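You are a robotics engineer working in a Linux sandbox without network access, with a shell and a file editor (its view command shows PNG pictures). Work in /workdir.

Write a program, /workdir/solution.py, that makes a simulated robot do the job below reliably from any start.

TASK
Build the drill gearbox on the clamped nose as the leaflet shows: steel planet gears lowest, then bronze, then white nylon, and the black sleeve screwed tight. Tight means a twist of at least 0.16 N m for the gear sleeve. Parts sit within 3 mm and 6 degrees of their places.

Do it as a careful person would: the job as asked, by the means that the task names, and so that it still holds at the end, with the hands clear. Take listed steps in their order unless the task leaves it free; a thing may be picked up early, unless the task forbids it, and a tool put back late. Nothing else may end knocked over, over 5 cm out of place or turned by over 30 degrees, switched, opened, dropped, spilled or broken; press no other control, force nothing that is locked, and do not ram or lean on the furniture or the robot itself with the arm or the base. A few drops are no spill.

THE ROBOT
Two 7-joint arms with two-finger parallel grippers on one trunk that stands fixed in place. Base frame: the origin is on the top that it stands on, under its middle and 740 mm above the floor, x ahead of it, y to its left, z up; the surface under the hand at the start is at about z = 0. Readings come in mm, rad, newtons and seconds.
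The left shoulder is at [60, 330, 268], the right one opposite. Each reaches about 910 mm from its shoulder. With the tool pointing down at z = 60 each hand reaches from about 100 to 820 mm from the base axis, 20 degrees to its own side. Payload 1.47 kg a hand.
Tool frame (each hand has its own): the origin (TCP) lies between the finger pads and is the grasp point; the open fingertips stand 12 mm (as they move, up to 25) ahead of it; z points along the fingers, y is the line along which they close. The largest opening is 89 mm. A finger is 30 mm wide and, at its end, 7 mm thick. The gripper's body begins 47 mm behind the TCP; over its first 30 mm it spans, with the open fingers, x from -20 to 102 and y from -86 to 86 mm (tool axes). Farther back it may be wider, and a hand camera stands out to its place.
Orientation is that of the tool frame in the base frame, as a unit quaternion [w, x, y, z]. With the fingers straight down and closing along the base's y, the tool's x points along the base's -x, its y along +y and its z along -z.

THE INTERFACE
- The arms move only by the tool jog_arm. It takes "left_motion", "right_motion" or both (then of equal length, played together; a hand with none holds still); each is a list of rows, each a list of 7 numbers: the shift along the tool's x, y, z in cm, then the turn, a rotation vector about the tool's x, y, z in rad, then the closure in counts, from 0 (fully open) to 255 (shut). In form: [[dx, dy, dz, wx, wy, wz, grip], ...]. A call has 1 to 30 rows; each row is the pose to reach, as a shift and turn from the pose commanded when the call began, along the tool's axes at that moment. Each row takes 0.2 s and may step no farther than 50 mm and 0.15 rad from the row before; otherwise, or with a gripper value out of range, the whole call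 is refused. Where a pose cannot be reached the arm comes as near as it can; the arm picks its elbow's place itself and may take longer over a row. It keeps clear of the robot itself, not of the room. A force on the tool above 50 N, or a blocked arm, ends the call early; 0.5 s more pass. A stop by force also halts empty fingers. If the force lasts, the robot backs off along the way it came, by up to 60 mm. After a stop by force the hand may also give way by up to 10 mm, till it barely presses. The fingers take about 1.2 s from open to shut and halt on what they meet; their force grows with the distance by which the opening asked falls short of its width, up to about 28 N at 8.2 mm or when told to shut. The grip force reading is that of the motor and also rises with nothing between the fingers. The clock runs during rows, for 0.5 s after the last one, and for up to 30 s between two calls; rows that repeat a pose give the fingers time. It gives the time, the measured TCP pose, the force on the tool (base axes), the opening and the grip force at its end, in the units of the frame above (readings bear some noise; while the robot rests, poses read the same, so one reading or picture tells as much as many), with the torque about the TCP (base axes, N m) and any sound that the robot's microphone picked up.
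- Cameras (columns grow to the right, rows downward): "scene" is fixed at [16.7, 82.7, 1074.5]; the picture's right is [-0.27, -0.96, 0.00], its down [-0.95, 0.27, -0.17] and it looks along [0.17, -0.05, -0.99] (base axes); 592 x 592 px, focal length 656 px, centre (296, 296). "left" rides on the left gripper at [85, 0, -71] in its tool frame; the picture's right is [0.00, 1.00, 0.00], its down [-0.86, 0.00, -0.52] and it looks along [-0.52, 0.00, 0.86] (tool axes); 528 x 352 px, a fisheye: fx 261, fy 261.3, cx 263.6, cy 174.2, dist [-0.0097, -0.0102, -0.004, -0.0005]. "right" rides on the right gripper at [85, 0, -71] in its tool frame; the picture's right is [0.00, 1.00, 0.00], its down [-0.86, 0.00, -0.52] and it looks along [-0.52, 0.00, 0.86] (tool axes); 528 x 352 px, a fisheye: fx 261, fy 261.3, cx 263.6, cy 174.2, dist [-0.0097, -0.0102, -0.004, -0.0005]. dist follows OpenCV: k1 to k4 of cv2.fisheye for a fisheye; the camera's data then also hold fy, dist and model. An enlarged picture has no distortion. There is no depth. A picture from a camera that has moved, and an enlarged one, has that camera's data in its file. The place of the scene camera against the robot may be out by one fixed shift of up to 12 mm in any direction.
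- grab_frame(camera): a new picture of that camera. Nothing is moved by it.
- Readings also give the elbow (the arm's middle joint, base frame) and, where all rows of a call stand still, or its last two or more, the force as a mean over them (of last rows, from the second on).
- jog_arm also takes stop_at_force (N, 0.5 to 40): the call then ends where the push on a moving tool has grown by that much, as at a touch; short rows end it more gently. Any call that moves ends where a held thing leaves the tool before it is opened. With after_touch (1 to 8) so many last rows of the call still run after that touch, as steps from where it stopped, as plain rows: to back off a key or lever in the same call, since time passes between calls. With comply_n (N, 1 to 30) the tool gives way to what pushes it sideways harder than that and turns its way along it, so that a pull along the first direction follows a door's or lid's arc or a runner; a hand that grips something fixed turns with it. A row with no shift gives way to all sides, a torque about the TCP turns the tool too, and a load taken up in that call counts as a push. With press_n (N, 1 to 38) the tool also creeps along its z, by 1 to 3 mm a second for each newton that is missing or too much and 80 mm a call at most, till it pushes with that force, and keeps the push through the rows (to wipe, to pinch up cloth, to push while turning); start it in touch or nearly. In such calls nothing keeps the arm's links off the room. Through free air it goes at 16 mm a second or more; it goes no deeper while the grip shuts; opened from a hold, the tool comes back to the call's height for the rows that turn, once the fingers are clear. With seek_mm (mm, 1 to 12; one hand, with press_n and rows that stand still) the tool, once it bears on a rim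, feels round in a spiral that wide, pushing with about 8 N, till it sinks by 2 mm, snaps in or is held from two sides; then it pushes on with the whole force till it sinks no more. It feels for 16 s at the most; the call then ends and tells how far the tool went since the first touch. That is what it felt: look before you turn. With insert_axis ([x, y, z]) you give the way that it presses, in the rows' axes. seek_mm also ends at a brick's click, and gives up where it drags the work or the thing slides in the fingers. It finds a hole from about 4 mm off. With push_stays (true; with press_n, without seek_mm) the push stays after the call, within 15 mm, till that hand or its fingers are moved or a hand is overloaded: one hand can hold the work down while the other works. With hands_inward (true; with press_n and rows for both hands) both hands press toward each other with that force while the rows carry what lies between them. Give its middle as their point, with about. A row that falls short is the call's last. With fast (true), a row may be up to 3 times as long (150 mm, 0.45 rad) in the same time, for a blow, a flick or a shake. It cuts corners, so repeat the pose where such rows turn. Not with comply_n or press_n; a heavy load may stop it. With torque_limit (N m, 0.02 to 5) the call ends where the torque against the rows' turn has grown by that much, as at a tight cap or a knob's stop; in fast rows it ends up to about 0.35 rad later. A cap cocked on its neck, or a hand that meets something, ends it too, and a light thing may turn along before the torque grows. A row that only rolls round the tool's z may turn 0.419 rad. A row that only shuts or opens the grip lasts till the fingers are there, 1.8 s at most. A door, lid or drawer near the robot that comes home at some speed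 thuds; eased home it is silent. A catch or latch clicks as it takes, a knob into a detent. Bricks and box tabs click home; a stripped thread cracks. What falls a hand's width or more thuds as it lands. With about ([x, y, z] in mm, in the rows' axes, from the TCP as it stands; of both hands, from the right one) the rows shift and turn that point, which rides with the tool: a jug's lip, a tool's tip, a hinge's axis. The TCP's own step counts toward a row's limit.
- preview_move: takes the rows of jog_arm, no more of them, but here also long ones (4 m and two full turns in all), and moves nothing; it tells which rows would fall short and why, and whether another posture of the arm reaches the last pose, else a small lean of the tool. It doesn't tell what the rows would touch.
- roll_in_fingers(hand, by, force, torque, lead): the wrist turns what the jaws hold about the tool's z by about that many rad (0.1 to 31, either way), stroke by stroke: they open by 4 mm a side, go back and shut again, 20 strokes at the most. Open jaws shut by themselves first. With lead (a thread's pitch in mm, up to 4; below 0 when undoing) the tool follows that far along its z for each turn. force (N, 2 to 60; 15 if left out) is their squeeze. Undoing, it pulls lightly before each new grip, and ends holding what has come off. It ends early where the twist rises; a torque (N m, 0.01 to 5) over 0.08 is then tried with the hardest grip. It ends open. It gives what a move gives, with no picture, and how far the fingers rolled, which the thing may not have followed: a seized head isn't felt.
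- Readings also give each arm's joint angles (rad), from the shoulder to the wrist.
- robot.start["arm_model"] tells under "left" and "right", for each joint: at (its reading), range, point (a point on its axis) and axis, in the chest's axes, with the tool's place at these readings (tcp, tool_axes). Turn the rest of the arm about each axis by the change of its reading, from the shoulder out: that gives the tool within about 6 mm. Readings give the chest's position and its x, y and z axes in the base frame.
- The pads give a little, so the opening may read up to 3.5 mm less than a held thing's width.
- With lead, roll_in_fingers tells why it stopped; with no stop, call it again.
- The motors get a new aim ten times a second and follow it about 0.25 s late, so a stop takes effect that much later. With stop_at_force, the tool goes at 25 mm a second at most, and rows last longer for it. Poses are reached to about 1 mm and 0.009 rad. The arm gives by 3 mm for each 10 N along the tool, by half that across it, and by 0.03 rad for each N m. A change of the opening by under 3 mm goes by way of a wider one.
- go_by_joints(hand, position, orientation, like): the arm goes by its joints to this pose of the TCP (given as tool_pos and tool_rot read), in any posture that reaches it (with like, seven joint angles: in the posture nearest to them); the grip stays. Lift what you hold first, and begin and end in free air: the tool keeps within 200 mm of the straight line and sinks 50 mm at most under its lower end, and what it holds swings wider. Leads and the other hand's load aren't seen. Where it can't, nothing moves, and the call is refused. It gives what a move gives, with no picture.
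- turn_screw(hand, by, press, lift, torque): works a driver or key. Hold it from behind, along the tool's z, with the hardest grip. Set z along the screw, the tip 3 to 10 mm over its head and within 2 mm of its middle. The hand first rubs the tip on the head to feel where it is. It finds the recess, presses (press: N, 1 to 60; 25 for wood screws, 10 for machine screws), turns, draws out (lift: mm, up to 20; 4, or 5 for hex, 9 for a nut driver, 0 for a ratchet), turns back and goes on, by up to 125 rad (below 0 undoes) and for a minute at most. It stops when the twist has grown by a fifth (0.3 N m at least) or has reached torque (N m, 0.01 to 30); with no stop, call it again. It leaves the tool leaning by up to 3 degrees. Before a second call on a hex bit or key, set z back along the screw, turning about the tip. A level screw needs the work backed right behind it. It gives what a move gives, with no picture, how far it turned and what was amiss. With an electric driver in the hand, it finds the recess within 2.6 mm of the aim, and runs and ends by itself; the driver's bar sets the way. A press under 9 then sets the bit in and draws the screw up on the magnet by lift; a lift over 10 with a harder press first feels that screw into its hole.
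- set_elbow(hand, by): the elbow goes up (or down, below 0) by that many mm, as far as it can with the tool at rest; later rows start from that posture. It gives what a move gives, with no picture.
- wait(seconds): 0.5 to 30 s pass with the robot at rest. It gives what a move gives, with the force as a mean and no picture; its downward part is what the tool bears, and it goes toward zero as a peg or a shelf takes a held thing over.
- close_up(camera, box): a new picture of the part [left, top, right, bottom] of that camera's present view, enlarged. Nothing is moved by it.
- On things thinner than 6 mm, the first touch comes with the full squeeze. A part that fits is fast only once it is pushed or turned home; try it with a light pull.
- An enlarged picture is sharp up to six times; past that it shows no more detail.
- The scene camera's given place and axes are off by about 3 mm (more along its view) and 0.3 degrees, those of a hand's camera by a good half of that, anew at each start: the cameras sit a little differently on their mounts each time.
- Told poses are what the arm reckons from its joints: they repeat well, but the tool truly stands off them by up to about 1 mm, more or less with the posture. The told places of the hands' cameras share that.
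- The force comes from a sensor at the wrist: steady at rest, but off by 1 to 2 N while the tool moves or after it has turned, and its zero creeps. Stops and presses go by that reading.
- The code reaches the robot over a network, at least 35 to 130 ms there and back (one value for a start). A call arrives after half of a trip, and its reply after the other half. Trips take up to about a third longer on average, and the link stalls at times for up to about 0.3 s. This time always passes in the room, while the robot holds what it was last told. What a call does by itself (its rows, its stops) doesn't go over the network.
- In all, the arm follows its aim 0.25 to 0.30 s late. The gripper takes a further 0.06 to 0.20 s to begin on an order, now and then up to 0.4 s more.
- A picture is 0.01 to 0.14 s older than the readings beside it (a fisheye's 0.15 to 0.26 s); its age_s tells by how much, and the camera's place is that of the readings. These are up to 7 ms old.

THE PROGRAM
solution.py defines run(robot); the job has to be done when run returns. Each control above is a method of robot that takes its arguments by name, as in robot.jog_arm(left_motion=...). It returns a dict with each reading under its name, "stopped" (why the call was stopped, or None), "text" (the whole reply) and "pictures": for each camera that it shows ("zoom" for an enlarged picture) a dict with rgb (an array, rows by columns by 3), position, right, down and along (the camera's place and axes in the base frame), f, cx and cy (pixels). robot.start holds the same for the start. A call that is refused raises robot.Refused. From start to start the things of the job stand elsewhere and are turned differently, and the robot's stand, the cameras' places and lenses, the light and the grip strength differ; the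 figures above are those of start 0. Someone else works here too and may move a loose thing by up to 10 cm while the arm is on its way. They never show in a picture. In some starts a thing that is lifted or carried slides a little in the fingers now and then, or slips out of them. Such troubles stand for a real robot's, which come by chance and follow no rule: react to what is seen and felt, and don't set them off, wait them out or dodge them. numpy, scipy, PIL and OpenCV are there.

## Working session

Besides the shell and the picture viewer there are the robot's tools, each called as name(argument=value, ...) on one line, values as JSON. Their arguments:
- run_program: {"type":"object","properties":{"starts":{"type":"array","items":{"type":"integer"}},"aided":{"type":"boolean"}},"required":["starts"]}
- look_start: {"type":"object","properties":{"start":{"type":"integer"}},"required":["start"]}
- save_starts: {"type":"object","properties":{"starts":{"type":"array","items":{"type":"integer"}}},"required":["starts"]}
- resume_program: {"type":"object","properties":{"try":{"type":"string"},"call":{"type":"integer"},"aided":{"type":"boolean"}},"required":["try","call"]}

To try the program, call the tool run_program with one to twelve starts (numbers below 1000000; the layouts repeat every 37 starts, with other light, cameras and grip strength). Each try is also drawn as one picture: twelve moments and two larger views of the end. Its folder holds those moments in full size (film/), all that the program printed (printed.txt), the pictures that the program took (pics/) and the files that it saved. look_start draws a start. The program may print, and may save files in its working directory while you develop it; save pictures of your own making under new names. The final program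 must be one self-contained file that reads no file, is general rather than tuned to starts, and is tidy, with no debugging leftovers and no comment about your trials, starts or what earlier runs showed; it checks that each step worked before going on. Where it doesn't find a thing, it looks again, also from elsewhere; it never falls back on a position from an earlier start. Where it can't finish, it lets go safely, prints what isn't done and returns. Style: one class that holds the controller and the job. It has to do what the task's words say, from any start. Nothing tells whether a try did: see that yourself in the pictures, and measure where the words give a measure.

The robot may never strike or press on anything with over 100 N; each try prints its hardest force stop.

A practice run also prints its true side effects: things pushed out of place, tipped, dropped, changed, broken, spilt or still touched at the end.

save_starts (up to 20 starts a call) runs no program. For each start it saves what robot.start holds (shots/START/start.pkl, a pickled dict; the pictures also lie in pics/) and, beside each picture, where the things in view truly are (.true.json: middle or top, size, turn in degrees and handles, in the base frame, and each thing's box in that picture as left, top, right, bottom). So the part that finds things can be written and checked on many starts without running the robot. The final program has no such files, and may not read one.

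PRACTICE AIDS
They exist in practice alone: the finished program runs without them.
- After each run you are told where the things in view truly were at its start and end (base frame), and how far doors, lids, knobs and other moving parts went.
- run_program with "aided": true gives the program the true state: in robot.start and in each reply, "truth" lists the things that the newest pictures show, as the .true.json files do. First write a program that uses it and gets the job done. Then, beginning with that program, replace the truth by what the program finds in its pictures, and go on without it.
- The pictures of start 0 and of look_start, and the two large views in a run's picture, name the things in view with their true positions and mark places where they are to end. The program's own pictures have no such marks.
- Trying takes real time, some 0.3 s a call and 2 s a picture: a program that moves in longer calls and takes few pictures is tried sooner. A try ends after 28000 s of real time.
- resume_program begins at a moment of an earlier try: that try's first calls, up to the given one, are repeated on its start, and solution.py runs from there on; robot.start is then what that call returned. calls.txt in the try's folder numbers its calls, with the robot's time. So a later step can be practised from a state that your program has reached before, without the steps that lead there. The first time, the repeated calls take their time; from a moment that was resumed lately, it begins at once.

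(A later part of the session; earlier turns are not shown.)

```bash
cd /workdir; cat > tools_truth.py <<'E'
import json,glob,numpy as np
def truth(i):
    out=[]
    for f in sorted(glob.glob(f'/workdir/shots/{i}/pics/*.true.json')):
        for t in json.load(open(f))['things']:
            if not any(o['name']==t['name'] and o['centre']==t['centre'] for o in out): out.append(t)
    return out
if __name__=='__main__':
  for i in range(37):
    T=truth(i)
    print('==',i,len(T))
    for t in T:
        if 'planet gear' in t['name'] and t['tilt']==0 and t['centre'][2]==5: continue
        print('   ',t['name'],t['centre'],'yaw',t['yaw'],'tilt',t['tilt'],t['foot_top_z'],[k for k in t if k not in('name','centre','size','yaw','tilt','foot_top_z','box')] or '')
E
python3 tools_truth.py
```

```text
== 0 16
    output spindle [169.0, 143.0, 27.0] yaw -38.0 tilt 0 [0.0, 53.0] 
    planet carrier [179.0, -118.0, 11.0] yaw 151.0 tilt 32 [-12.0, 34.0] 
    planet carrier [111.0, -200.0, 11.0] yaw 17.0 tilt 0 [0.0, 21.0] 
    ring gear [133.0, 57.0, 22.0] yaw 5.0 tilt 0 [0.0, 43.0] 
    thrust washer [276.0, -169.0, 27.0] yaw 87.0 tilt 0 [26.0, 28.0] 
    drill motor [387.0, -67.0, 38.0] yaw -49.0 tilt 0 [0.0, 76.0] 
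    gear sleeve [43.0, 201.0, 29.0] yaw 110.0 tilt 0 [0.0, 58.0] 
== 1 16
    output spindle [248.0, -16.0, 27.0] yaw -172.0 tilt 0 [0.0, 53.0] 
    planet carrier [218.0, -167.0, 19.0] yaw -82.0 tilt 0 [8.0, 29.0] 
    planet carrier [179.0, -284.0, 11.0] yaw 93.0 tilt 32 [-9.0, 32.0] 
    ring gear [235.0, 175.0, 22.0] yaw -141.0 tilt 0 [0.0, 43.0] 
    thrust washer [306.0, -293.0, 27.0] yaw 81.0 tilt 0 [26.0, 28.0] 
    drill motor [384.0, -59.0, 38.0] yaw 32.0 tilt 0 [0.0, 76.0] 
    gear sleeve [285.0, 86.0, 29.0] yaw 143.0 tilt 0 [0.0, 58.0] 
== 2 16
    output spindle [371.0, 11.0, 27.0] yaw -79.0 tilt 0 [0.0, 53.0] 
    planet carrier [298.0, -68.0, 11.0] yaw -137.0 tilt 0 [0.0, 21.0] 
    planet carrier [382.0, -383.0, 11.0] yaw 157.0 tilt 31 [-8.0, 31.0] 
    ring gear [123.0, -179.0, 22.0] yaw -166.0 tilt 0 [0.0, 43.0] 
    thrust washer [264.0, -275.0, 27.0] yaw 84.0 tilt 0 [26.0, 28.0] 
    drill motor [139.0, -440.0, 21.0] yaw -18.0 tilt 96 [-16.0, 59.0] 
    gear sleeve [283.0, 33.0, 29.0] yaw 32.0 tilt 0 [0.0, 58.0] 
== 3 16
    output spindle [406.0, 104.0, 36.0] yaw -33.0 tilt 0 [9.0, 62.0] 
    planet carrier [127.0, -22.0, 11.0] yaw -64.0 tilt 0 [0.0, 21.0] 
    planet carrier [102.0, 113.0, 11.0] yaw -65.0 tilt 0 [0.0, 21.0] 
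    ring gear [312.0, 198.0, 22.0] yaw 143.0 tilt 0 [0.0, 43.0] 
    thrust washer [263.0, -88.0, 27.0] yaw 90.0 tilt 0 [26.0, 28.0] 
    drill motor [288.0, 17.0, 38.0] yaw -80.0 tilt 0 [0.0, 76.0] 
    gear sleeve [281.0, 441.0, 29.0] yaw 101.0 tilt 0 [0.0, 58.0] 
== 4 16
    output spindle [165.0, -244.0, 27.0] yaw 109.0 tilt 0 [0.0, 53.0] 
    planet carrier [260.0, -193.0, 23.0] yaw 126.0 tilt 32 [3.0, 44.0] 
    planet carrier [133.0, -30.0, 11.0] yaw -52.0 tilt 0 [0.0, 21.0] 
    ring gear [234.0, 295.0, 22.0] yaw 15.0 tilt 0 [0.0, 43.0] 
    thrust washer [318.0, -122.0, 27.0] yaw 90.0 tilt 0 [26.0, 28.0] 
    drill motor [349.0, 147.0, 38.0] yaw -84.0 tilt 0 [0.0, 76.0] 
    gear sleeve [326.0, 295.0, 29.0] yaw 56.0 tilt 0 [0.0, 58.0] 
== 5 16
    output spindle [160.0, 36.0, 27.0] yaw -37.0 tilt 0 [0.0, 53.0] 
    planet carrier [387.0, -280.0, 23.0] yaw -158.0 tilt 0 [12.0, 33.0] 
    planet carrier [111.0, -65.0, 11.0] yaw -149.0 tilt 1 [0.0, 21.0] 
    ring gear [191.0, 196.0, 22.0] yaw 147.0 tilt 0 [0.0, 43.0] 
    thrust washer [295.0, -193.0, 27.0] yaw 80.0 tilt 0 [26.0, 28.0] 
    drill motor [344.0, -22.0, 38.0] yaw 0.0 tilt 0 [0.0, 76.0] 
    gear sleeve [28.0, 112.0, 29.0] yaw -7.0 tilt 0 [0.0, 58.0] 
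== 6 16
    output spindle [229.0, -91.0, 27.0] yaw -144.0 tilt 0 [0.0, 53.0] 
    planet carrier [378.0, -4.0, 11.0] yaw 137.0 tilt 0 [0.0, 21.0] 
    planet carrier [350.0, -84.0, 11.0] yaw -128.0 tilt 0 [0.0, 21.0] 
    ring gear [87.0, 230.0, 22.0] yaw 169.0 tilt 0 [0.0, 43.0] 
    thrust washer [270.0, -155.0, 27.0] yaw 90.0 tilt 0 [26.0, 28.0] 
    drill motor [232.0, -300.0, 38.0] yaw -22.0 tilt 0 [0.0, 76.0] 
    gear sleeve [399.0, 187.0, 29.0] yaw -165.0 tilt 0 [0.0, 58.0] 
== 7 16
    output spindle [201.0, 162.0, 14.0] yaw -136.0 tilt 72 [-20.0, 47.0] 
    planet carrier [92.0, -52.0, 11.0] yaw 149.0 tilt 0 [0.0, 21.0] 
    planet carrier [417.0, -99.0, 11.0] yaw -15.0 tilt 0 [0.0, 21.0] 
    ring gear [185.0, 403.0, 22.0] yaw -104.0 tilt 0 [0.0, 43.0] 
    thrust washer [264.0, -71.0, 27.0] yaw 86.0 tilt 0 [26.0, 28.0] 
    drill motor [388.0, -18.0, 38.0] yaw -149.0 tilt 0 [0.0, 76.0] 
    gear sleeve [33.0, 156.0, 29.0] yaw 48.0 tilt 0 [0.0, 58.0] 
== 8 16
    output spindle [325.0, 43.0, 27.0] yaw 86.0 tilt 0 [0.0, 53.0] 
    planet carrier [339.0, -307.0, 11.0] yaw -82.0 tilt 0 [0.0, 21.0] 
    planet carrier [404.0, 51.0, 11.0] yaw 34.0 tilt 0 [0.0, 21.0] 
    ring gear [136.0, 100.0, 22.0] yaw 3.0 tilt 0 [0.0, 43.0] 
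    thrust washer [240.0, -174.0, 27.0] yaw 88.0 tilt 0 [26.0, 28.0] 
    drill motor [75.0, -158.0, 38.0] yaw 11.0 tilt 0 [0.0, 76.0] 
    gear sleeve [174.0, 174.0, 29.0] yaw -93.0 tilt 0 [0.0, 58.0] 
== 9 16
    output spindle [211.0, 39.0, 13.0] yaw -42.0 tilt 72 [-16.0, 43.0] 
    planet carrier [402.0, -53.0, 11.0] yaw 132.0 tilt 0 [0.0, 21.0] 
    planet carrier [303.0, 15.0, 11.0] yaw 102.0 tilt 0 [0.0, 21.0] 
    ring gear [44.0, 156.0, 22.0] yaw -15.0 tilt 0 [0.0, 43.0] 
    thrust washer [268.0, -184.0, 27.0] yaw 81.0 tilt 0 [26.0, 28.0] 
    drill motor [196.0, -122.0, 27.0] yaw 176.0 tilt 82 [-11.0, 66.0] 
    gear sleeve [310.0, 132.0, 29.0] yaw -103.0 tilt 0 [0.0, 58.0] 
== 10 16
    output spindle [238.0, 1.0, 14.0] yaw -73.0 tilt 72 [-15.0, 43.0] 
    planet carrier [124.0, 86.0, 11.0] yaw -24.0 tilt 0 [0.0, 21.0] 
    planet carrier [389.0, 63.0, 11.0] yaw -179.0 tilt 0 [0.0, 21.0] 
    ring gear [395.0, 183.0, 22.0] yaw -126.0 tilt 0 [0.0, 43.0] 
    thrust washer [277.0, -75.0, 27.0] yaw 89.0 tilt 0 [26.0, 28.0] 
    drill motor [105.0, -151.0, 38.0] yaw -92.0 tilt 0 [0.0, 76.0] 
    gear sleeve [319.0, 323.0, 29.0] yaw -23.0 tilt 0 [0.0, 58.0] 
== 11 16
    output spindle [168.0, -100.0, 27.0] yaw 49.0 tilt 0 [0.0, 53.0] 
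    planet carrier [315.0, -408.0, 11.0] yaw -9.0 tilt 10 [-3.0, 25.0] 
    planet carrier [414.0, -186.0, 11.0] yaw 102.0 tilt 0 [0.0, 21.0] 
    ring gear [321.0, 66.0, 22.0] yaw 89.0 tilt 0 [0.0, 43.0] 
    thrust washer [292.0, -280.0, 27.0] yaw 87.0 tilt 0 [26.0, 28.0] 
    drill motor [146.0, -181.0, 38.0] yaw 75.0 tilt 0 [0.0, 76.0] 
    gear sleeve [118.0, 191.0, 29.0] yaw -81.0 tilt 0 [0.0, 58.0] 
== 12 16
    output spindle [156.0, -52.0, 27.0] yaw -130.0 tilt 0 [0.0, 53.0] 
    planet carrier [122.0, 52.0, 11.0] yaw 169.0 tilt 0 [0.0, 21.0] 
    planet carrier [116.0, -175.0, 11.0] yaw 22.0 tilt 0 [0.0, 21.0] 
    ring gear [341.0, -25.0, 22.0] yaw 168.0 tilt 0 [0.0, 43.0] 
    thrust washer [310.0, -187.0, 27.0] yaw 82.0 tilt 0 [26.0, 28.0] 
    drill motor [400.0, -278.0, 50.0] yaw 116.0 tilt 0 [12.0, 88.0] 
    gear sleeve [34.0, 200.0, 29.0] yaw 46.0 tilt 0 [0.0, 58.0] 
== 13 16
    output spindle [210.0, 96.0, 27.0] yaw 33.0 tilt 0 [0.0, 53.0] 
    planet carrier [106.0, -127.0, 11.0] yaw 77.0 tilt 0 [0.0, 21.0] 
    planet carrier [409.0, -99.0, 11.0] yaw 158.0 tilt 0 [0.0, 21.0] 
    ring gear [340.0, 36.0, 22.0] yaw -17.0 tilt 0 [0.0, 43.0] 
    thrust washer [325.0, -213.0, 27.0] yaw 85.0 tilt 0 [26.0, 28.0] 
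    drill motor [314.0, -377.0, 35.0] yaw 19.0 tilt 57 [-14.0, 84.0] 
    gear sleeve [380.0, 192.0, 29.0] yaw 75.0 tilt 0 [0.0, 58.0] 
== 14 16
    output spindle [154.0, -93.0, 27.0] yaw 167.0 tilt 0 [0.0, 53.0] 
    planet carrier [362.0, -447.0, 23.0] yaw 87.0 tilt 0 [12.0, 33.0] 
    planet carrier [104.0, -423.0, 11.0] yaw -63.0 tilt 0 [0.0, 21.0] 
    ring gear [267.0, -108.0, 22.0] yaw -8.0 tilt 0 [0.0, 43.0] 
    thrust washer [290.0, -382.0, 27.0] yaw 97.0 tilt 0 [26.0, 28.0] 
    drill motor [102.0, -199.0, 38.0] yaw 3.0 tilt 0 [0.0, 76.0] 
    gear sleeve [165.0, 100.0, 29.0] yaw 120.0 tilt 0 [0.0, 58.0] 
== 15 16
    output spindle [111.0, -22.0, 27.0] yaw 123.0 tilt 0 [0.0, 53.0] 
    planet carrier [396.0, 69.0, 11.0] yaw -170.0 tilt 32 [-12.0, 34.0] 
    planet carrier [259.0, -98.0, 11.0] yaw -26.0 tilt 0 [0.0, 21.0] 
    ring gear [310.0, 218.0, 22.0] yaw -102.0 tilt 0 [0.0, 43.0] 
    thrust washer [263.0, 46.0, 27.0] yaw 90.0 tilt 0 [26.0, 28.0] 
    drill motor [137.0, 143.0, 22.0] yaw -13.0 tilt 96 [-16.0, 60.0] 
    gear sleeve [280.0, 364.0, 29.0] yaw -168.0 tilt 0 [0.0, 58.0] 
== 16 16
    output spindle [378.0, -107.0, 13.0] yaw 159.0 tilt 72 [-20.0, 47.0] 
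    planet carrier [330.0, -27.0, 11.0] yaw 75.0 tilt 0 [0.0, 21.0] 
    planet carrier [261.0, -92.0, 11.0] yaw -177.0 tilt 0 [0.0, 21.0] 
    ring gear [363.0, 159.0, 22.0] yaw 68.0 tilt 0 [0.0, 43.0] 
    thrust washer [300.0, -170.0, 27.0] yaw 93.0 tilt 0 [26.0, 28.0] 
    drill motor [117.0, -186.0, 38.0] yaw 97.0 tilt 0 [0.0, 76.0] 
    gear sleeve [381.0, 261.0, 29.0] yaw -83.0 tilt 0 [0.0, 58.0] 
== 17 16
    output spindle [400.0, -80.0, 13.0] yaw -154.0 tilt 72 [-20.0, 47.0] 
    planet carrier [379.0, -264.0, 11.0] yaw 104.0 tilt 32 [-9.0, 32.0] 
    planet carrier [159.0, -256.0, 11.0] yaw -157.0 tilt 180 [0.0, 21.0] 
    nylon planet gear [307.0, 96.0, 7.0] yaw 19.0 tilt 90 [-2.0, 15.0] 
    ring gear [258.0, 128.0, 22.0] yaw 107.0 tilt 0 [0.0, 43.0] 
    thrust washer [301.0, -145.0, 27.0] yaw 92.0 tilt 0 [26.0, 28.0] 
    drill motor [300.0, -52.0, 22.0] yaw -18.0 tilt 96 [-9.0, 53.0] 
    gear sleeve [97.0, 92.0, 29.0] yaw -7.0 tilt 0 [0.0, 58.0] 
== 18 16
    output spindle [413.0, -44.0, 27.0] yaw -17.0 tilt 0 [0.0, 53.0] 
    planet carrier [133.0, -69.0, 11.0] yaw 180.0 tilt 32 [-9.0, 32.0] 
    planet carrier [299.0, -12.0, 11.0] yaw -37.0 tilt 0 [0.0, 21.0] 
    ring gear [239.0, 105.0, 22.0] yaw -123.0 tilt 0 [0.0, 43.0] 
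    thrust washer [248.0, -141.0, 27.0] yaw 70.0 tilt 0 [26.0, 28.0] 
    drill motor [109.0, -9.0, 38.0] yaw -8.0 tilt 0 [0.0, 76.0] 
    gear sleeve [232.0, 242.0, 29.0] yaw 70.0 tilt 0 [0.0, 58.0] 
== 19 16
    output spindle [374.0, 110.0, 27.0] yaw 69.0 tilt 0 [0.0, 53.0] 
    planet carrier [408.0, -7.0, 11.0] yaw 90.0 tilt 0 [0.0, 21.0] 
    planet carrier [149.0, 136.0, 11.0] yaw 143.0 tilt 0 [0.0, 21.0] 
    ring gear [410.0, 267.0, 22.0] yaw -98.0 tilt 0 [0.0, 43.0] 
    thrust washer [208.0, -65.0, 27.0] yaw 79.0 tilt 0 [26.0, 28.0] 
    drill motor [364.0, -159.0, 21.0] yaw 60.0 tilt 96 [-16.0, 59.0] 
    gear sleeve [219.0, 221.0, 29.0] yaw -73.0 tilt 0 [0.0, 58.0] 
== 20 16
    output spindle [139.0, -197.0, 27.0] yaw -111.0 tilt 0 [0.0, 53.0] 
    planet carrier [375.0, -182.0, 11.0] yaw 159.0 tilt 0 [0.0, 21.0] 
    planet carrier [349.0, -364.0, 11.0] yaw 166.0 tilt 9 [-3.0, 25.0] 
    ring gear [257.0, -14.0, 22.0] yaw -119.0 tilt 0 [0.0, 43.0] 
    thrust washer [266.0, -243.0, 27.0] yaw 94.0 tilt 0 [26.0, 28.0] 
    drill motor [442.0, -253.0, 21.0] yaw 102.0 tilt 96 [-16.0, 59.0] 
    gear sleeve [133.0, 128.0, 29.0] yaw -64.0 tilt 0 [0.0, 58.0] 
== 21 16
    output spindle [198.0, 130.0, 27.0] yaw 103.0 tilt 0 [0.0, 53.0] 
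    planet carrier [100.0, -170.0, 11.0] yaw 174.0 tilt 0 [0.0, 21.0] 
    planet carrier [330.0, -303.0, 11.0] yaw -110.0 tilt 16 [-5.0, 27.0] 
    ring gear [305.0, 144.0, 22.0] yaw 175.0 tilt 0 [0.0, 43.0] 
    thrust washer [264.0, -173.0, 27.0] yaw 83.0 tilt 0 [26.0, 28.0] 
    drill motor [182.0, -76.0, 29.0] yaw -16.0 tilt 80 [-12.0, 69.0] 
    gear sleeve [363.0, -2.0, 29.0] yaw -38.0 tilt 0 [0.0, 58.0] 
== 22 16
    output spindle [176.0, -304.0, 27.0] yaw -165.0 tilt 0 [0.0, 53.0] 
    planet carrier [173.0, 59.0, 11.0] yaw -171.0 tilt 0 [0.0, 21.0] 
    planet carrier [401.0, -1.0, 11.0] yaw -69.0 tilt 0 [0.0, 21.0] 
    ring gear [208.0, 130.0, 22.0] yaw 149.0 tilt 0 [0.0, 43.0] 
    thrust washer [270.0, -155.0, 27.0] yaw 90.0 tilt 0 [26.0, 28.0] 
    drill motor [112.0, -74.0, 21.0] yaw 81.0 tilt 96 [-11.0, 54.0] 
    gear sleeve [297.0, 176.0, 29.0] yaw -85.0 tilt 0 [0.0, 58.0] 
== 23 16
    output spindle [126.0, -248.0, 27.0] yaw 111.0 tilt 0 [0.0, 53.0] 
    planet carrier [325.0, -53.0, 11.0] yaw -51.0 tilt 0 [0.0, 21.0] 
    planet carrier [377.0, -130.0, 11.0] yaw -142.0 tilt 18 [-7.0, 29.0] 
    ring gear [197.0, 268.0, 22.0] yaw 94.0 tilt 0 [0.0, 43.0] 
    thrust washer [277.0, -176.0, 27.0] yaw 94.0 tilt 0 [26.0, 28.0] 
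    drill motor [104.0, -170.0, 21.0] yaw -78.0 tilt 96 [-16.0, 59.0] 
    gear sleeve [388.0, 69.0, 29.0] yaw 63.0 tilt 0 [0.0, 58.0] 
== 24 16
    output spindle [142.0, -92.0, 27.0] yaw -67.0 tilt 0 [0.0, 53.0] 
    planet carrier [409.0, -257.0, 11.0] yaw 80.0 tilt 11 [-3.0, 26.0] 
    planet carrier [334.0, -251.0, 11.0] yaw -34.0 tilt 19 [-7.0, 30.0] 
    ring gear [307.0, -60.0, 22.0] yaw -96.0 tilt 0 [0.0, 43.0] 
    thrust washer [313.0, -133.0, 27.0] yaw 91.0 tilt 0 [26.0, 28.0] 
    drill motor [89.0, -199.0, 38.0] yaw 92.0 tilt 0 [0.0, 76.0] 
    gear sleeve [361.0, 233.0, 29.0] yaw 100.0 tilt 0 [0.0, 58.0] 
== 25 16
    output spindle [110.0, -22.0, 27.0] yaw -110.0 tilt 0 [0.0, 53.0] 
    planet carrier [174.0, -158.0, 11.0] yaw 117.0 tilt 32 [-12.0, 34.0] 
    planet carrier [424.0, -169.0, 11.0] yaw -171.0 tilt 0 [0.0, 21.0] 
    ring gear [409.0, 186.0, 22.0] yaw -174.0 tilt 0 [0.0, 43.0] 
    thrust washer [309.0, -58.0, 27.0] yaw 77.0 tilt 0 [26.0, 28.0] 
    drill motor [335.0, 38.0, 22.0] yaw 97.0 tilt 96 [-9.0, 53.0] 
    gear sleeve [293.0, 278.0, 29.0] yaw 6.0 tilt 0 [0.0, 58.0] 
== 26 16
    output spindle [315.0, 35.0, 27.0] yaw 161.0 tilt 0 [0.0, 53.0] 
    planet carrier [228.0, -131.0, 11.0] yaw 71.0 tilt 0 [0.0, 21.0] 
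    planet carrier [177.0, -272.0, 11.0] yaw 177.0 tilt 180 [0.0, 21.0] 
    ring gear [152.0, 24.0, 22.0] yaw 12.0 tilt 0 [0.0, 43.0] 
    thrust washer [313.0, -182.0, 27.0] yaw 94.0 tilt 0 [26.0, 28.0] 
    drill motor [367.0, -50.0, 38.0] yaw 119.0 tilt 0 [0.0, 76.0] 
    gear sleeve [252.0, 281.0, 29.0] yaw 109.0 tilt 0 [0.0, 58.0] 
== 27 16
    output spindle [272.0, -146.0, 39.0] yaw 53.0 tilt 0 [12.0, 65.0] 
    planet carrier [416.0, -150.0, 11.0] yaw -82.0 tilt 32 [-9.0, 32.0] 
    planet carrier [109.0, -169.0, 11.0] yaw -88.0 tilt 0 [0.0, 21.0] 
    ring gear [108.0, 14.0, 22.0] yaw -154.0 tilt 0 [0.0, 43.0] 
    thrust washer [283.0, -68.0, 27.0] yaw 110.0 tilt 0 [26.0, 28.0] 
    drill motor [114.0, -77.0, 38.0] yaw 26.0 tilt 0 [0.0, 76.0] 
    gear sleeve [290.0, 112.0, 29.0] yaw 107.0 tilt 0 [0.0, 58.0] 
== 28 16
    output spindle [143.0, -103.0, 13.0] yaw 97.0 tilt 72 [-16.0, 43.0] 
    planet carrier [141.0, -240.0, 11.0] yaw 7.0 tilt 0 [0.0, 21.0] 
    planet carrier [115.0, -168.0, 11.0] yaw 146.0 tilt 0 [0.0, 21.0] 
    ring gear [225.0, 216.0, 22.0] yaw 103.0 tilt 0 [0.0, 43.0] 
    thrust washer [284.0, -120.0, 27.0] yaw 91.0 tilt 0 [26.0, 28.0] 
    drill motor [109.0, 22.0, 22.0] yaw -71.0 tilt 96 [-12.0, 55.0] 
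    gear sleeve [332.0, 311.0, 29.0] yaw -72.0 tilt 0 [0.0, 58.0] 
== 29 16
    output spindle [168.0, 182.0, 27.0] yaw -52.0 tilt 0 [0.0, 53.0] 
    planet carrier [101.0, -240.0, 11.0] yaw -139.0 tilt 0 [0.0, 21.0] 
    planet carrier [92.0, -168.0, 11.0] yaw 9.0 tilt 0 [0.0, 21.0] 
    ring gear [321.0, 11.0, 22.0] yaw -177.0 tilt 0 [0.0, 43.0] 
    thrust washer [274.0, -183.0, 27.0] yaw 88.0 tilt 0 [26.0, 28.0] 
    drill motor [293.0, -81.0, 38.0] yaw -9.0 tilt 0 [0.0, 76.0] 
    gear sleeve [306.0, 173.0, 29.0] yaw 39.0 tilt 0 [0.0, 58.0] 
== 30 16
    output spindle [199.0, -297.0, 27.0] yaw -166.0 tilt 0 [0.0, 53.0] 
    planet carrier [221.0, -496.0, 11.0] yaw -11.0 tilt 0 [0.0, 21.0] 
    planet carrier [92.0, -203.0, 11.0] yaw 2.0 tilt 0 [0.0, 21.0] 
    ring gear [375.0, -233.0, 22.0] yaw -171.0 tilt 0 [0.0, 43.0] 
    thrust washer [288.0, -336.0, 27.0] yaw 90.0 tilt 0 [26.0, 28.0] 
    drill motor [332.0, -133.0, 38.0] yaw 47.0 tilt 0 [0.0, 76.0] 
    gear sleeve [244.0, -112.0, 29.0] yaw 103.0 tilt 0 [0.0, 58.0] 
== 31 16
    output spindle [157.0, -42.0, 27.0] yaw -142.0 tilt 0 [0.0, 53.0] 
    planet carrier [152.0, 70.0, 11.0] yaw -99.0 tilt 0 [0.0, 21.0] 
    planet carrier [352.0, 48.0, 11.0] yaw 93.0 tilt 0 [0.0, 21.0] 
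    ring gear [283.0, 94.0, 22.0] yaw -36.0 tilt 0 [0.0, 43.0] 
    thrust washer [276.0, -156.0, 27.0] yaw 87.0 tilt 0 [26.0, 28.0] 
    drill motor [410.0, -208.0, 38.0] yaw 96.0 tilt 0 [0.0, 76.0] 
    gear sleeve [405.0, -76.0, 29.0] yaw 88.0 tilt 0 [0.0, 58.0] 
== 32 16
    output spindle [246.0, 264.0, 27.0] yaw 31.0 tilt 0 [0.0, 53.0] 
    planet carrier [116.0, 130.0, 11.0] yaw 12.0 tilt 0 [0.0, 21.0] 
    planet carrier [45.0, -174.0, 11.0] yaw 93.0 tilt 32 [-9.0, 32.0] 
    ring gear [392.0, 124.0, 22.0] yaw -106.0 tilt 0 [0.0, 43.0] 
    thrust washer [167.0, -83.0, 27.0] yaw 95.0 tilt 0 [26.0, 28.0] 
    drill motor [310.0, -139.0, 38.0] yaw -158.0 tilt 0 [0.0, 76.0] 
    gear sleeve [303.0, 168.0, 29.0] yaw 7.0 tilt 0 [0.0, 58.0] 
== 33 16
    output spindle [272.0, -200.0, 27.0] yaw 149.0 tilt 0 [0.0, 53.0] 
    planet carrier [398.0, -178.0, 11.0] yaw -116.0 tilt 32 [-9.0, 32.0] 
    planet carrier [201.0, 24.0, 11.0] yaw 114.0 tilt 0 [0.0, 21.0] 
    ring gear [416.0, 153.0, 22.0] yaw 137.0 tilt 0 [0.0, 43.0] 
    thrust washer [270.0, -55.0, 27.0] yaw 90.0 tilt 0 [26.0, 28.0] 
    drill motor [157.0, 170.0, 38.0] yaw 2.0 tilt 0 [0.0, 76.0] 
    gear sleeve [296.0, 182.0, 29.0] yaw 166.0 tilt 0 [0.0, 58.0] 
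== 34 16
    output spindle [113.0, 22.0, 27.0] yaw -161.0 tilt 0 [0.0, 53.0] 
    planet carrier [412.0, -199.0, 11.0] yaw -111.0 tilt 0 [0.0, 21.0] 
    planet carrier [193.0, -257.0, 23.0] yaw -89.0 tilt 32 [0.0, 46.0] 
    ring gear [332.0, 108.0, 22.0] yaw -84.0 tilt 0 [0.0, 43.0] 
    thrust washer [249.0, -180.0, 27.0] yaw 92.0 tilt 0 [26.0, 28.0] 
    drill motor [86.0, -162.0, 38.0] yaw -156.0 tilt 0 [0.0, 76.0] 
    gear sleeve [307.0, 193.0, 29.0] yaw -121.0 tilt 0 [0.0, 58.0] 
== 35 16
    output spindle [305.0, -81.0, 27.0] yaw -169.0 tilt 0 [0.0, 53.0] 
    planet carrier [166.0, -28.0, 11.0] yaw -114.0 tilt 0 [0.0, 21.0] 
    planet carrier [107.0, -145.0, 11.0] yaw 49.0 tilt 0 [0.0, 21.0] 
    ring gear [248.0, 327.0, 22.0] yaw 125.0 tilt 0 [0.0, 43.0] 
    thrust washer [270.0, -155.0, 27.0] yaw 90.0 tilt 0 [26.0, 28.0] 
    drill motor [395.0, -284.0, 38.0] yaw -66.0 tilt 0 [0.0, 76.0] 
    gear sleeve [198.0, 125.0, 29.0] yaw 174.0 tilt 0 [0.0, 58.0] 
== 36 16
    output spindle [139.0, -223.0, 13.0] yaw -102.0 tilt 72 [-16.0, 43.0] 
    planet carrier [366.0, -56.0, 11.0] yaw -100.0 tilt 0 [0.0, 21.0] 
    planet carrier [181.0, 67.0, 11.0] yaw -25.0 tilt 0 [0.0, 21.0] 
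    ring gear [316.0, 36.0, 22.0] yaw 130.0 tilt 0 [0.0, 43.0] 
    thrust washer [291.0, -169.0, 27.0] yaw 78.0 tilt 0 [26.0, 28.0] 
    drill motor [452.0, -273.0, 21.0] yaw 102.0 tilt 96 [-11.0, 54.0] 
    gear sleeve [318.0, 219.0, 29.0] yaw 15.0 tilt 0 [0.0, 58.0] 
```

```bash
cd /workdir; cat > solution.py <<'E'
import numpy as np, cv2
def run(robot):
    print([m for m in dir(robot) if not m.startswith('_')])
    r=robot.jog_arm(right_motion=[[0,-4*i,0,0,0,0,0] for i in range(1,6)])
    print(r['text']); print(list(r.keys()), list(r['pictures'].keys()))
    x0,y0=235,50
    for j in range(3):
        for i in range(3):
            b=[x0+i*95,y0+j*85,x0+i*95+110,y0+j*85+110]
            r=robot.close_up(camera='scene',box=b)
            print(r['text'], {k:(v.shape if k=='rgb' else v) for k,v in r['pictures']['zoom'].items()})
E
```

```text
(no output)
```

run_program(starts=[10])

```text
start 10: the program ran to its end; ended at 2 s after 10 calls; force stops 0; side effects: none; picture: runs/003_start10/film.png
truly, at the start (base frame, mm): output spindle middle [238.0, 1.0, 14.0], turned -73.0 degrees; steel planet gear middle [315.0, 16.0, 5.0], turned 56.0 degrees; steel planet gear middle [89.0, 243.0, 5.0], turned 2.0 degrees; steel planet gear middle [307.0, 139.0, 5.0], turned -91.0 degrees; planet carrier middle [124.0, 86.0, 11.0], turned -24.0 degrees; bronze planet gear middle [115.0, 187.0, 5.0], turned -141.0 degrees; bronze planet gear middle [260.0, 177.0, 5.0], turned -109.0 degrees; bronze planet gear middle [213.0, 171.0, 5.0], turned -36.0 degrees; planet carrier middle [389.0, 63.0, 11.0], turned -179.0 degrees; nylon planet gear middle [270.0, 9.0, 5.0], turned -14.0 degrees; nylon planet gear middle [235.0, 283.0, 5.0],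 turned 123.0 degrees; nylon planet gear middle [293.0, 252.0, 5.0], turned -48.0 degrees; ring gear middle [395.0, 183.0, 22.0], turned -126.0 degrees; thrust washer middle [277.0, -75.0, 27.0], turned 89.0 degrees; drill motor middle [105.0, -151.0, 38.0], turned -92.0 degrees; gear sleeve middle [319.0, 323.0, 29.0], turned -23.0 degrees
truly, at the end (base frame, mm): output spindle middle [238.0, 1.0, 14.0], turned -73.0 degrees; steel planet gear middle [315.0, 16.0, 5.0], turned 56.0 degrees; steel planet gear middle [89.0, 243.0, 5.0], turned 2.0 degrees; steel planet gear middle [307.0, 139.0, 5.0], turned -91.0 degrees; planet carrier middle [124.0, 86.0, 11.0], turned -24.0 degrees; bronze planet gear middle [115.0, 187.0, 5.0], turned -141.0 degrees; bronze planet gear middle [260.0, 177.0, 5.0], turned -109.0 degrees; bronze planet gear middle [213.0, 171.0, 5.0], turned -36.0 degrees; planet carrier middle [389.0, 63.0, 11.0], turned -179.0 degrees; nylon planet gear middle [270.0, 9.0, 5.0], turned -14.0 degrees; nylon planet gear middle [235.0, 283.0, 5.0], turned 123.0 degrees; nylon planet gear middle [293.0, 252.0, 5.0], turned -48.0 degrees; ring gear middle [395.0, 183.0, 22.0], turned -126.0 degrees; thrust washer middle [277.0, -75.0, 27.0], turned 89.0 degrees; drill motor middle [105.0, -151.0, 38.0], turned -92.0 degrees; gear sleeve middle [319.0, 323.0, 29.0], turned -23.0 degrees
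3, 'cx': 328.3, 'cy': 1323.9, 'age_s': 0.034, 'rgb': (592, 592, 3)}
5.38 times; it has an f, cx and cy of its own {'position': array([-272.3, -290.9,  668.5]), 'right': array([ 0.5828, -0.8126,  0.    ]), 'down': array([-0.5225, -0.3747, -0.7658]), 'along': array([ 0.6224,  0.4463, -0.643 ]), 'f': 3558.3, 'cx': -183.0, 'cy': 1323.9, 'age_s': 0.024, 'rgb': (592, 592, 3)}
5.38 times; it has an f, cx and cy of its own {'position': array([-272.3, -290.9,  668.5]), 'right': array([ 0.5828, -0.8126,  0.    ]), 'down': array([-0.5225, -0.3747, -0.7658]), 'along': array([ 0.6224,  0.4463, -0.643 ]), 'f': 3558.3, 'cx': -694.3, 'cy': 1323.9, 'age_s': 0.038, 'rgb': (592, 592, 3)}
5.38 times; it has an f, cx and cy of its own {'position': array([-272.3, -290.9,  668.5]), 'right': array([ 0.5828, -0.8126,  0.    ]), 'down': array([-0.5225, -0.3747, -0.7658]), 'along': array([ 0.6224,  0.4463, -0.643 ]), 'f': 3558.3, 'cx': 328.3, 'cy': 866.5, 'age_s': 0.038, 'rgb': (592, 592, 3)}
5.38 times; it has an f, cx and cy of its own {'position': array([-272.3, -290.9,  668.5]), 'right': array([ 0.5828, -0.8126,  0.    ]), 'down': array([-0.5225, -0.3747, -0.7658]), 'along': array([ 0.6224,  0.4463, -0.643 ]), 'f': 3558.3, 'cx': -183.0, 'cy': 866.5, 'age_s': 0.038, 'rgb': (592, 592, 3)}
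5.38 times; it has an f, cx and cy of its own {'position': array([-272.3, -290.9,  668.5]), 'right': array([ 0.5828, -0.8126,  0.    ]), 'down': array([-0.5225, -0.3747, -0.7658]), 'along': array([ 0.6224,  0.4463, -0.643 ]), 'f': 3558.3, 'cx': -694.3, 'cy': 866.5, 'age_s': 0.051, 'rgb': (592, 592, 3)}
5.38 times; it has an f, cx and cy of its own {'position': array([-272.3, -290.9,  668.5]), 'right': array([ 0.5828, -0.8126,  0.    ]), 'down': array([-0.5225, -0.3747, -0.7658]), 'along': array([ 0.6224,  0.4463, -0.643 ]), 'f': 3558.3, 'cx': 328.3, 'cy': 409.0, 'age_s': 0.051, 'rgb': (592, 592, 3)}
5.38 times; it has an f, cx and cy of its own {'position': array([-272.3, -290.9,  668.5]), 'right': array([ 0.5828, -0.8126,  0.    ]), 'down': array([-0.5225, -0.3747, -0.7658]), 'along': array([ 0.6224,  0.4463, -0.643 ]), 'f': 3558.3, 'cx': -183.0, 'cy': 409.0, 'age_s': 0.041, 'rgb': (592, 592, 3)}
5.38 times; it has an f, cx and cy of its own {'position': array([-272.3, -290.9,  668.5]), 'right': array([ 0.5828, -0.8126,  0.    ]), 'down': array([-0.5225, -0.3747, -0.7658]), 'along': array([ 0.6224,  0.4463, -0.643 ]), 'f': 3558.3, 'cx': -694.3, 'cy': 409.0, 'age_s': 0.054, 'rgb': (592, 592, 3)}
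```

```bash
cd /workdir; ls -R runs | head -50; head -c 2500 runs/003_start10/printed.txt; cat runs/003_start10/calls.txt
```

```text
runs:
003_start10

runs/003_start10:
calls.txt
film
film.png
pics
printed.txt
solution.py

runs/003_start10/film:
00_0s.png
01_0s.png
02_0s.png
03_0s.png
04_0s.png
05_0s.png
06_2s.png
07_2s.png
08_2s.png
09_2s.png
10_2s.png
11_2s.png

runs/003_start10/pics:
000_left.json
000_left.png
000_right.json
000_right.png
000_scene.json
000_scene.png
002_zoom.json
002_zoom.png
003_zoom.json
003_zoom.png
004_zoom.json
004_zoom.png
005_zoom.json
005_zoom.png
006_zoom.json
006_zoom.png
007_zoom.json
007_zoom.png
008_zoom.json
008_zoom.png
009_zoom.json
009_zoom.png
010_zoom.json
010_zoom.png
['Refused', 'start']
clock: 1.6
left_tool_pos: [369.0, 417.1, 327.0]
left_tool_rot: [0.0, 0.0, 1.0, -0.001]
left_wrist_force: [-0.1, 0.0, 0.2]
left_wrist_torque: [0.0, -0.03, -0.02]
left_gripper_width: 88.8
left_finger_force: 0.2
left_joint angles: [-0.782, -0.588, 0.374, 2.248, 0.206, 1.454, 2.651]
left_elbow: [-13.0, 230.9, 539.1]
right_tool_pos: [461.5, -226.6, 307.3]
right_tool_rot: [0.0, 0.0, 1.0, 0.001]
right_wrist_force: [-0.1, -0.4, -0.3]
right_wrist_torque: [0.05, -0.01, 0.0]
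right_gripper_width: 88.8
right_finger_force: 0.1
right_joint angles: [0.316, -0.22, -0.058, 2.046, -0.01, 1.314, -2.88]
right_elbow: [49.1, -337.1, 565.1]
right joints allow a turn about the tool's z of: [6.109, -0.175]
chest position: [-0.1, -0.1, 268.1]
chest axes: [[1.0, -0.0001, 0.0], [0.0001, 1.0, 0.0], [0.0, 0.0, 1.0]]
['stopped', 'text', 'clock', 'left_tool_pos', 'left_tool_rot', 'left_wrist_force', 'left_wrist_torque', 'left_gripper_width', 'left_finger_force', 'left_joint angles', 'left_elbow', 'right_tool_pos', 'right_tool_rot', 'right_wrist_force', 'right_wrist_torque', 'right_gripper_width', 'right_finger_force', 'right_joint angles', 'right_elbow', "right joints allow a turn about the tool's z of", 'chest position', 'chest axes', 'pictures'] []
5.38 times; it has an f, cx and cy of its own {'position': array([-272.3, -290.9,  668.5]), 'right': array([ 0.5828, -0.8126,  0.    ]), 'down': array([-0.5225, -0.3747, -0.7658]), 'along': array([ 0.6224,  0.4463, -0.643 ]), 'f': 3558.3, 'cx': 328.3, 'cy': 1323.9, 'age_s': 0.034, 'rgb': (592, 592, 3)}
5.38 times; it has an f, cx and cy of its own {'position': array([-272.3, -290.9,  668.5]), 'right': array([ 0.5828, -0.8126,  0.    ]), 'down': array([-0.5225, -0.3747, -0.7658]), 'along': array([ 0.6224,  0.4463, -0.643 ]), 'f': 3558.3, 'cx': -183.0, 'cy': 1323.9, 'age_s': 0.024, 'rgb': (592, 592, 3)}
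5.38 times; it has an f, cx and cy of its own {'position': array([-272.3, -290.9,  668.5]), 'right': array([ 0.5828, -0.8126,  0.    ]), 'down': array([-0.5225, -0.3747, -0.7658]), 'along': array([ 0.6224,  0.4463, -0.643 ]), 'f': 3558.3, 'cx': -694.3, 'cy': 1323.9, 'age_s': 0.038, 'rgb': (592, 592, 3)}
5.38 times; it has an f, cx and cy of its own {'position': array([-272.3, -290.9,  668.5]), 'right': array([ 0.5828, -0.8126,  0.    ]), 'down': array([-0.5225, -0.3747, -0.7658]), 'along': array([ 0.6224,  0.4463, -0.643 ]), 'f': 3558.3, 'cx': 328.3, 'cy': 866.5, 'age_s': 0.038, 'rgb': (592, 592, 3)}
5.38 times; it has an f,1 1.6 s jog_arm
2 1.7 s close_up
3 1.8 s close_up
4 1.9 s close_up
5 2.0 s close_up
6 2.1 s close_up
7 2.1 s close_up
8 2.2 s close_up
9 2.3 s close_up
10 2.4 s close_up
```

```bash
cd /workdir; python3 - <<'E'
import cv2,numpy as np,json
big=np.zeros((1600,1700,3),np.uint8)
for k in range(2,11):
    im=cv2.imread(f'runs/003_start10/pics/{k:03d}_zoom.png'); j=json.load(open(f'runs/003_start10/pics/{k:03d}_zoom.json'))
    x=int(round(328.3-j['cx'])); y=int(round(1323.9-j['cy']))
    big[y:y+592,x:x+592]=im
cv2.imwrite('/tmp/leaf.png',big)
E
```

```text
(no output)
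```

View /tmp/leaf.png

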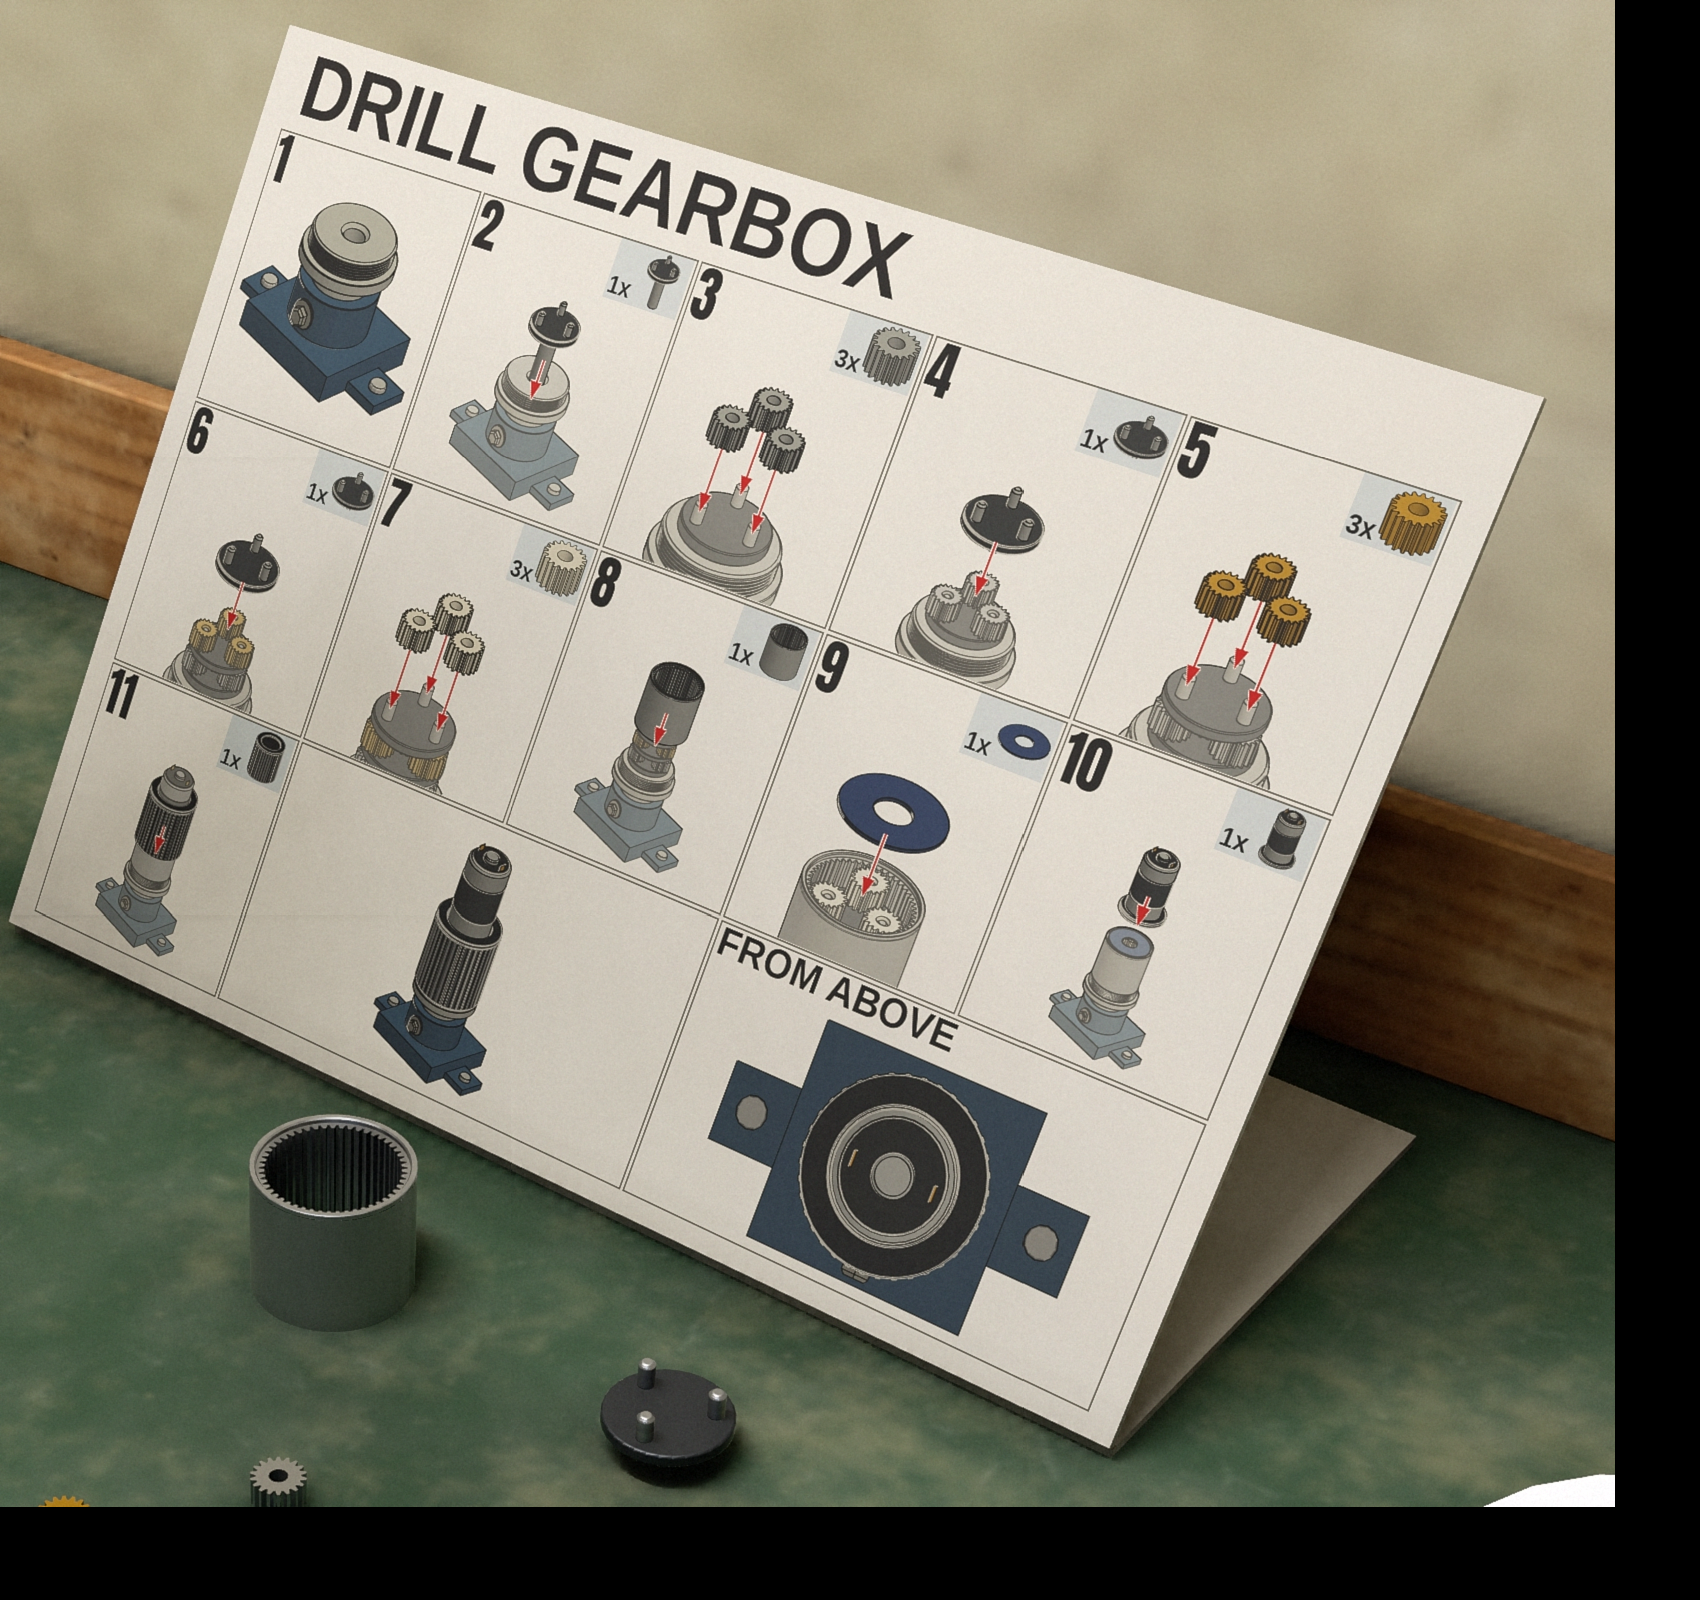

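```bash
cd /workdir; cat > solution.py <<'E'
import numpy as np, cv2
def proj(p,P):
    d=np.array(P,float)-p['position']
    z=d@p['along']
    return p['cx']+p['f']*(d@p['right'])/z, p['cy']+p['f']*(d@p['down'])/z
def run(robot):
    p=robot.start['pictures']['scene']
    T=robot.start['truth']
    print(T)
    T=T['things'] if isinstance(T,dict) else T
    for t in T:
        if t['name'] in('output spindle','planet carrier','drill motor','gear sleeve','thrust washer'):
            u,v=proj(p,t['centre'])
            r=robot.close_up(camera='scene',box=[int(u-49),int(v-49),int(u+49),int(v+49)])
            print(t['name'])
E
```

```text
(no output)
```

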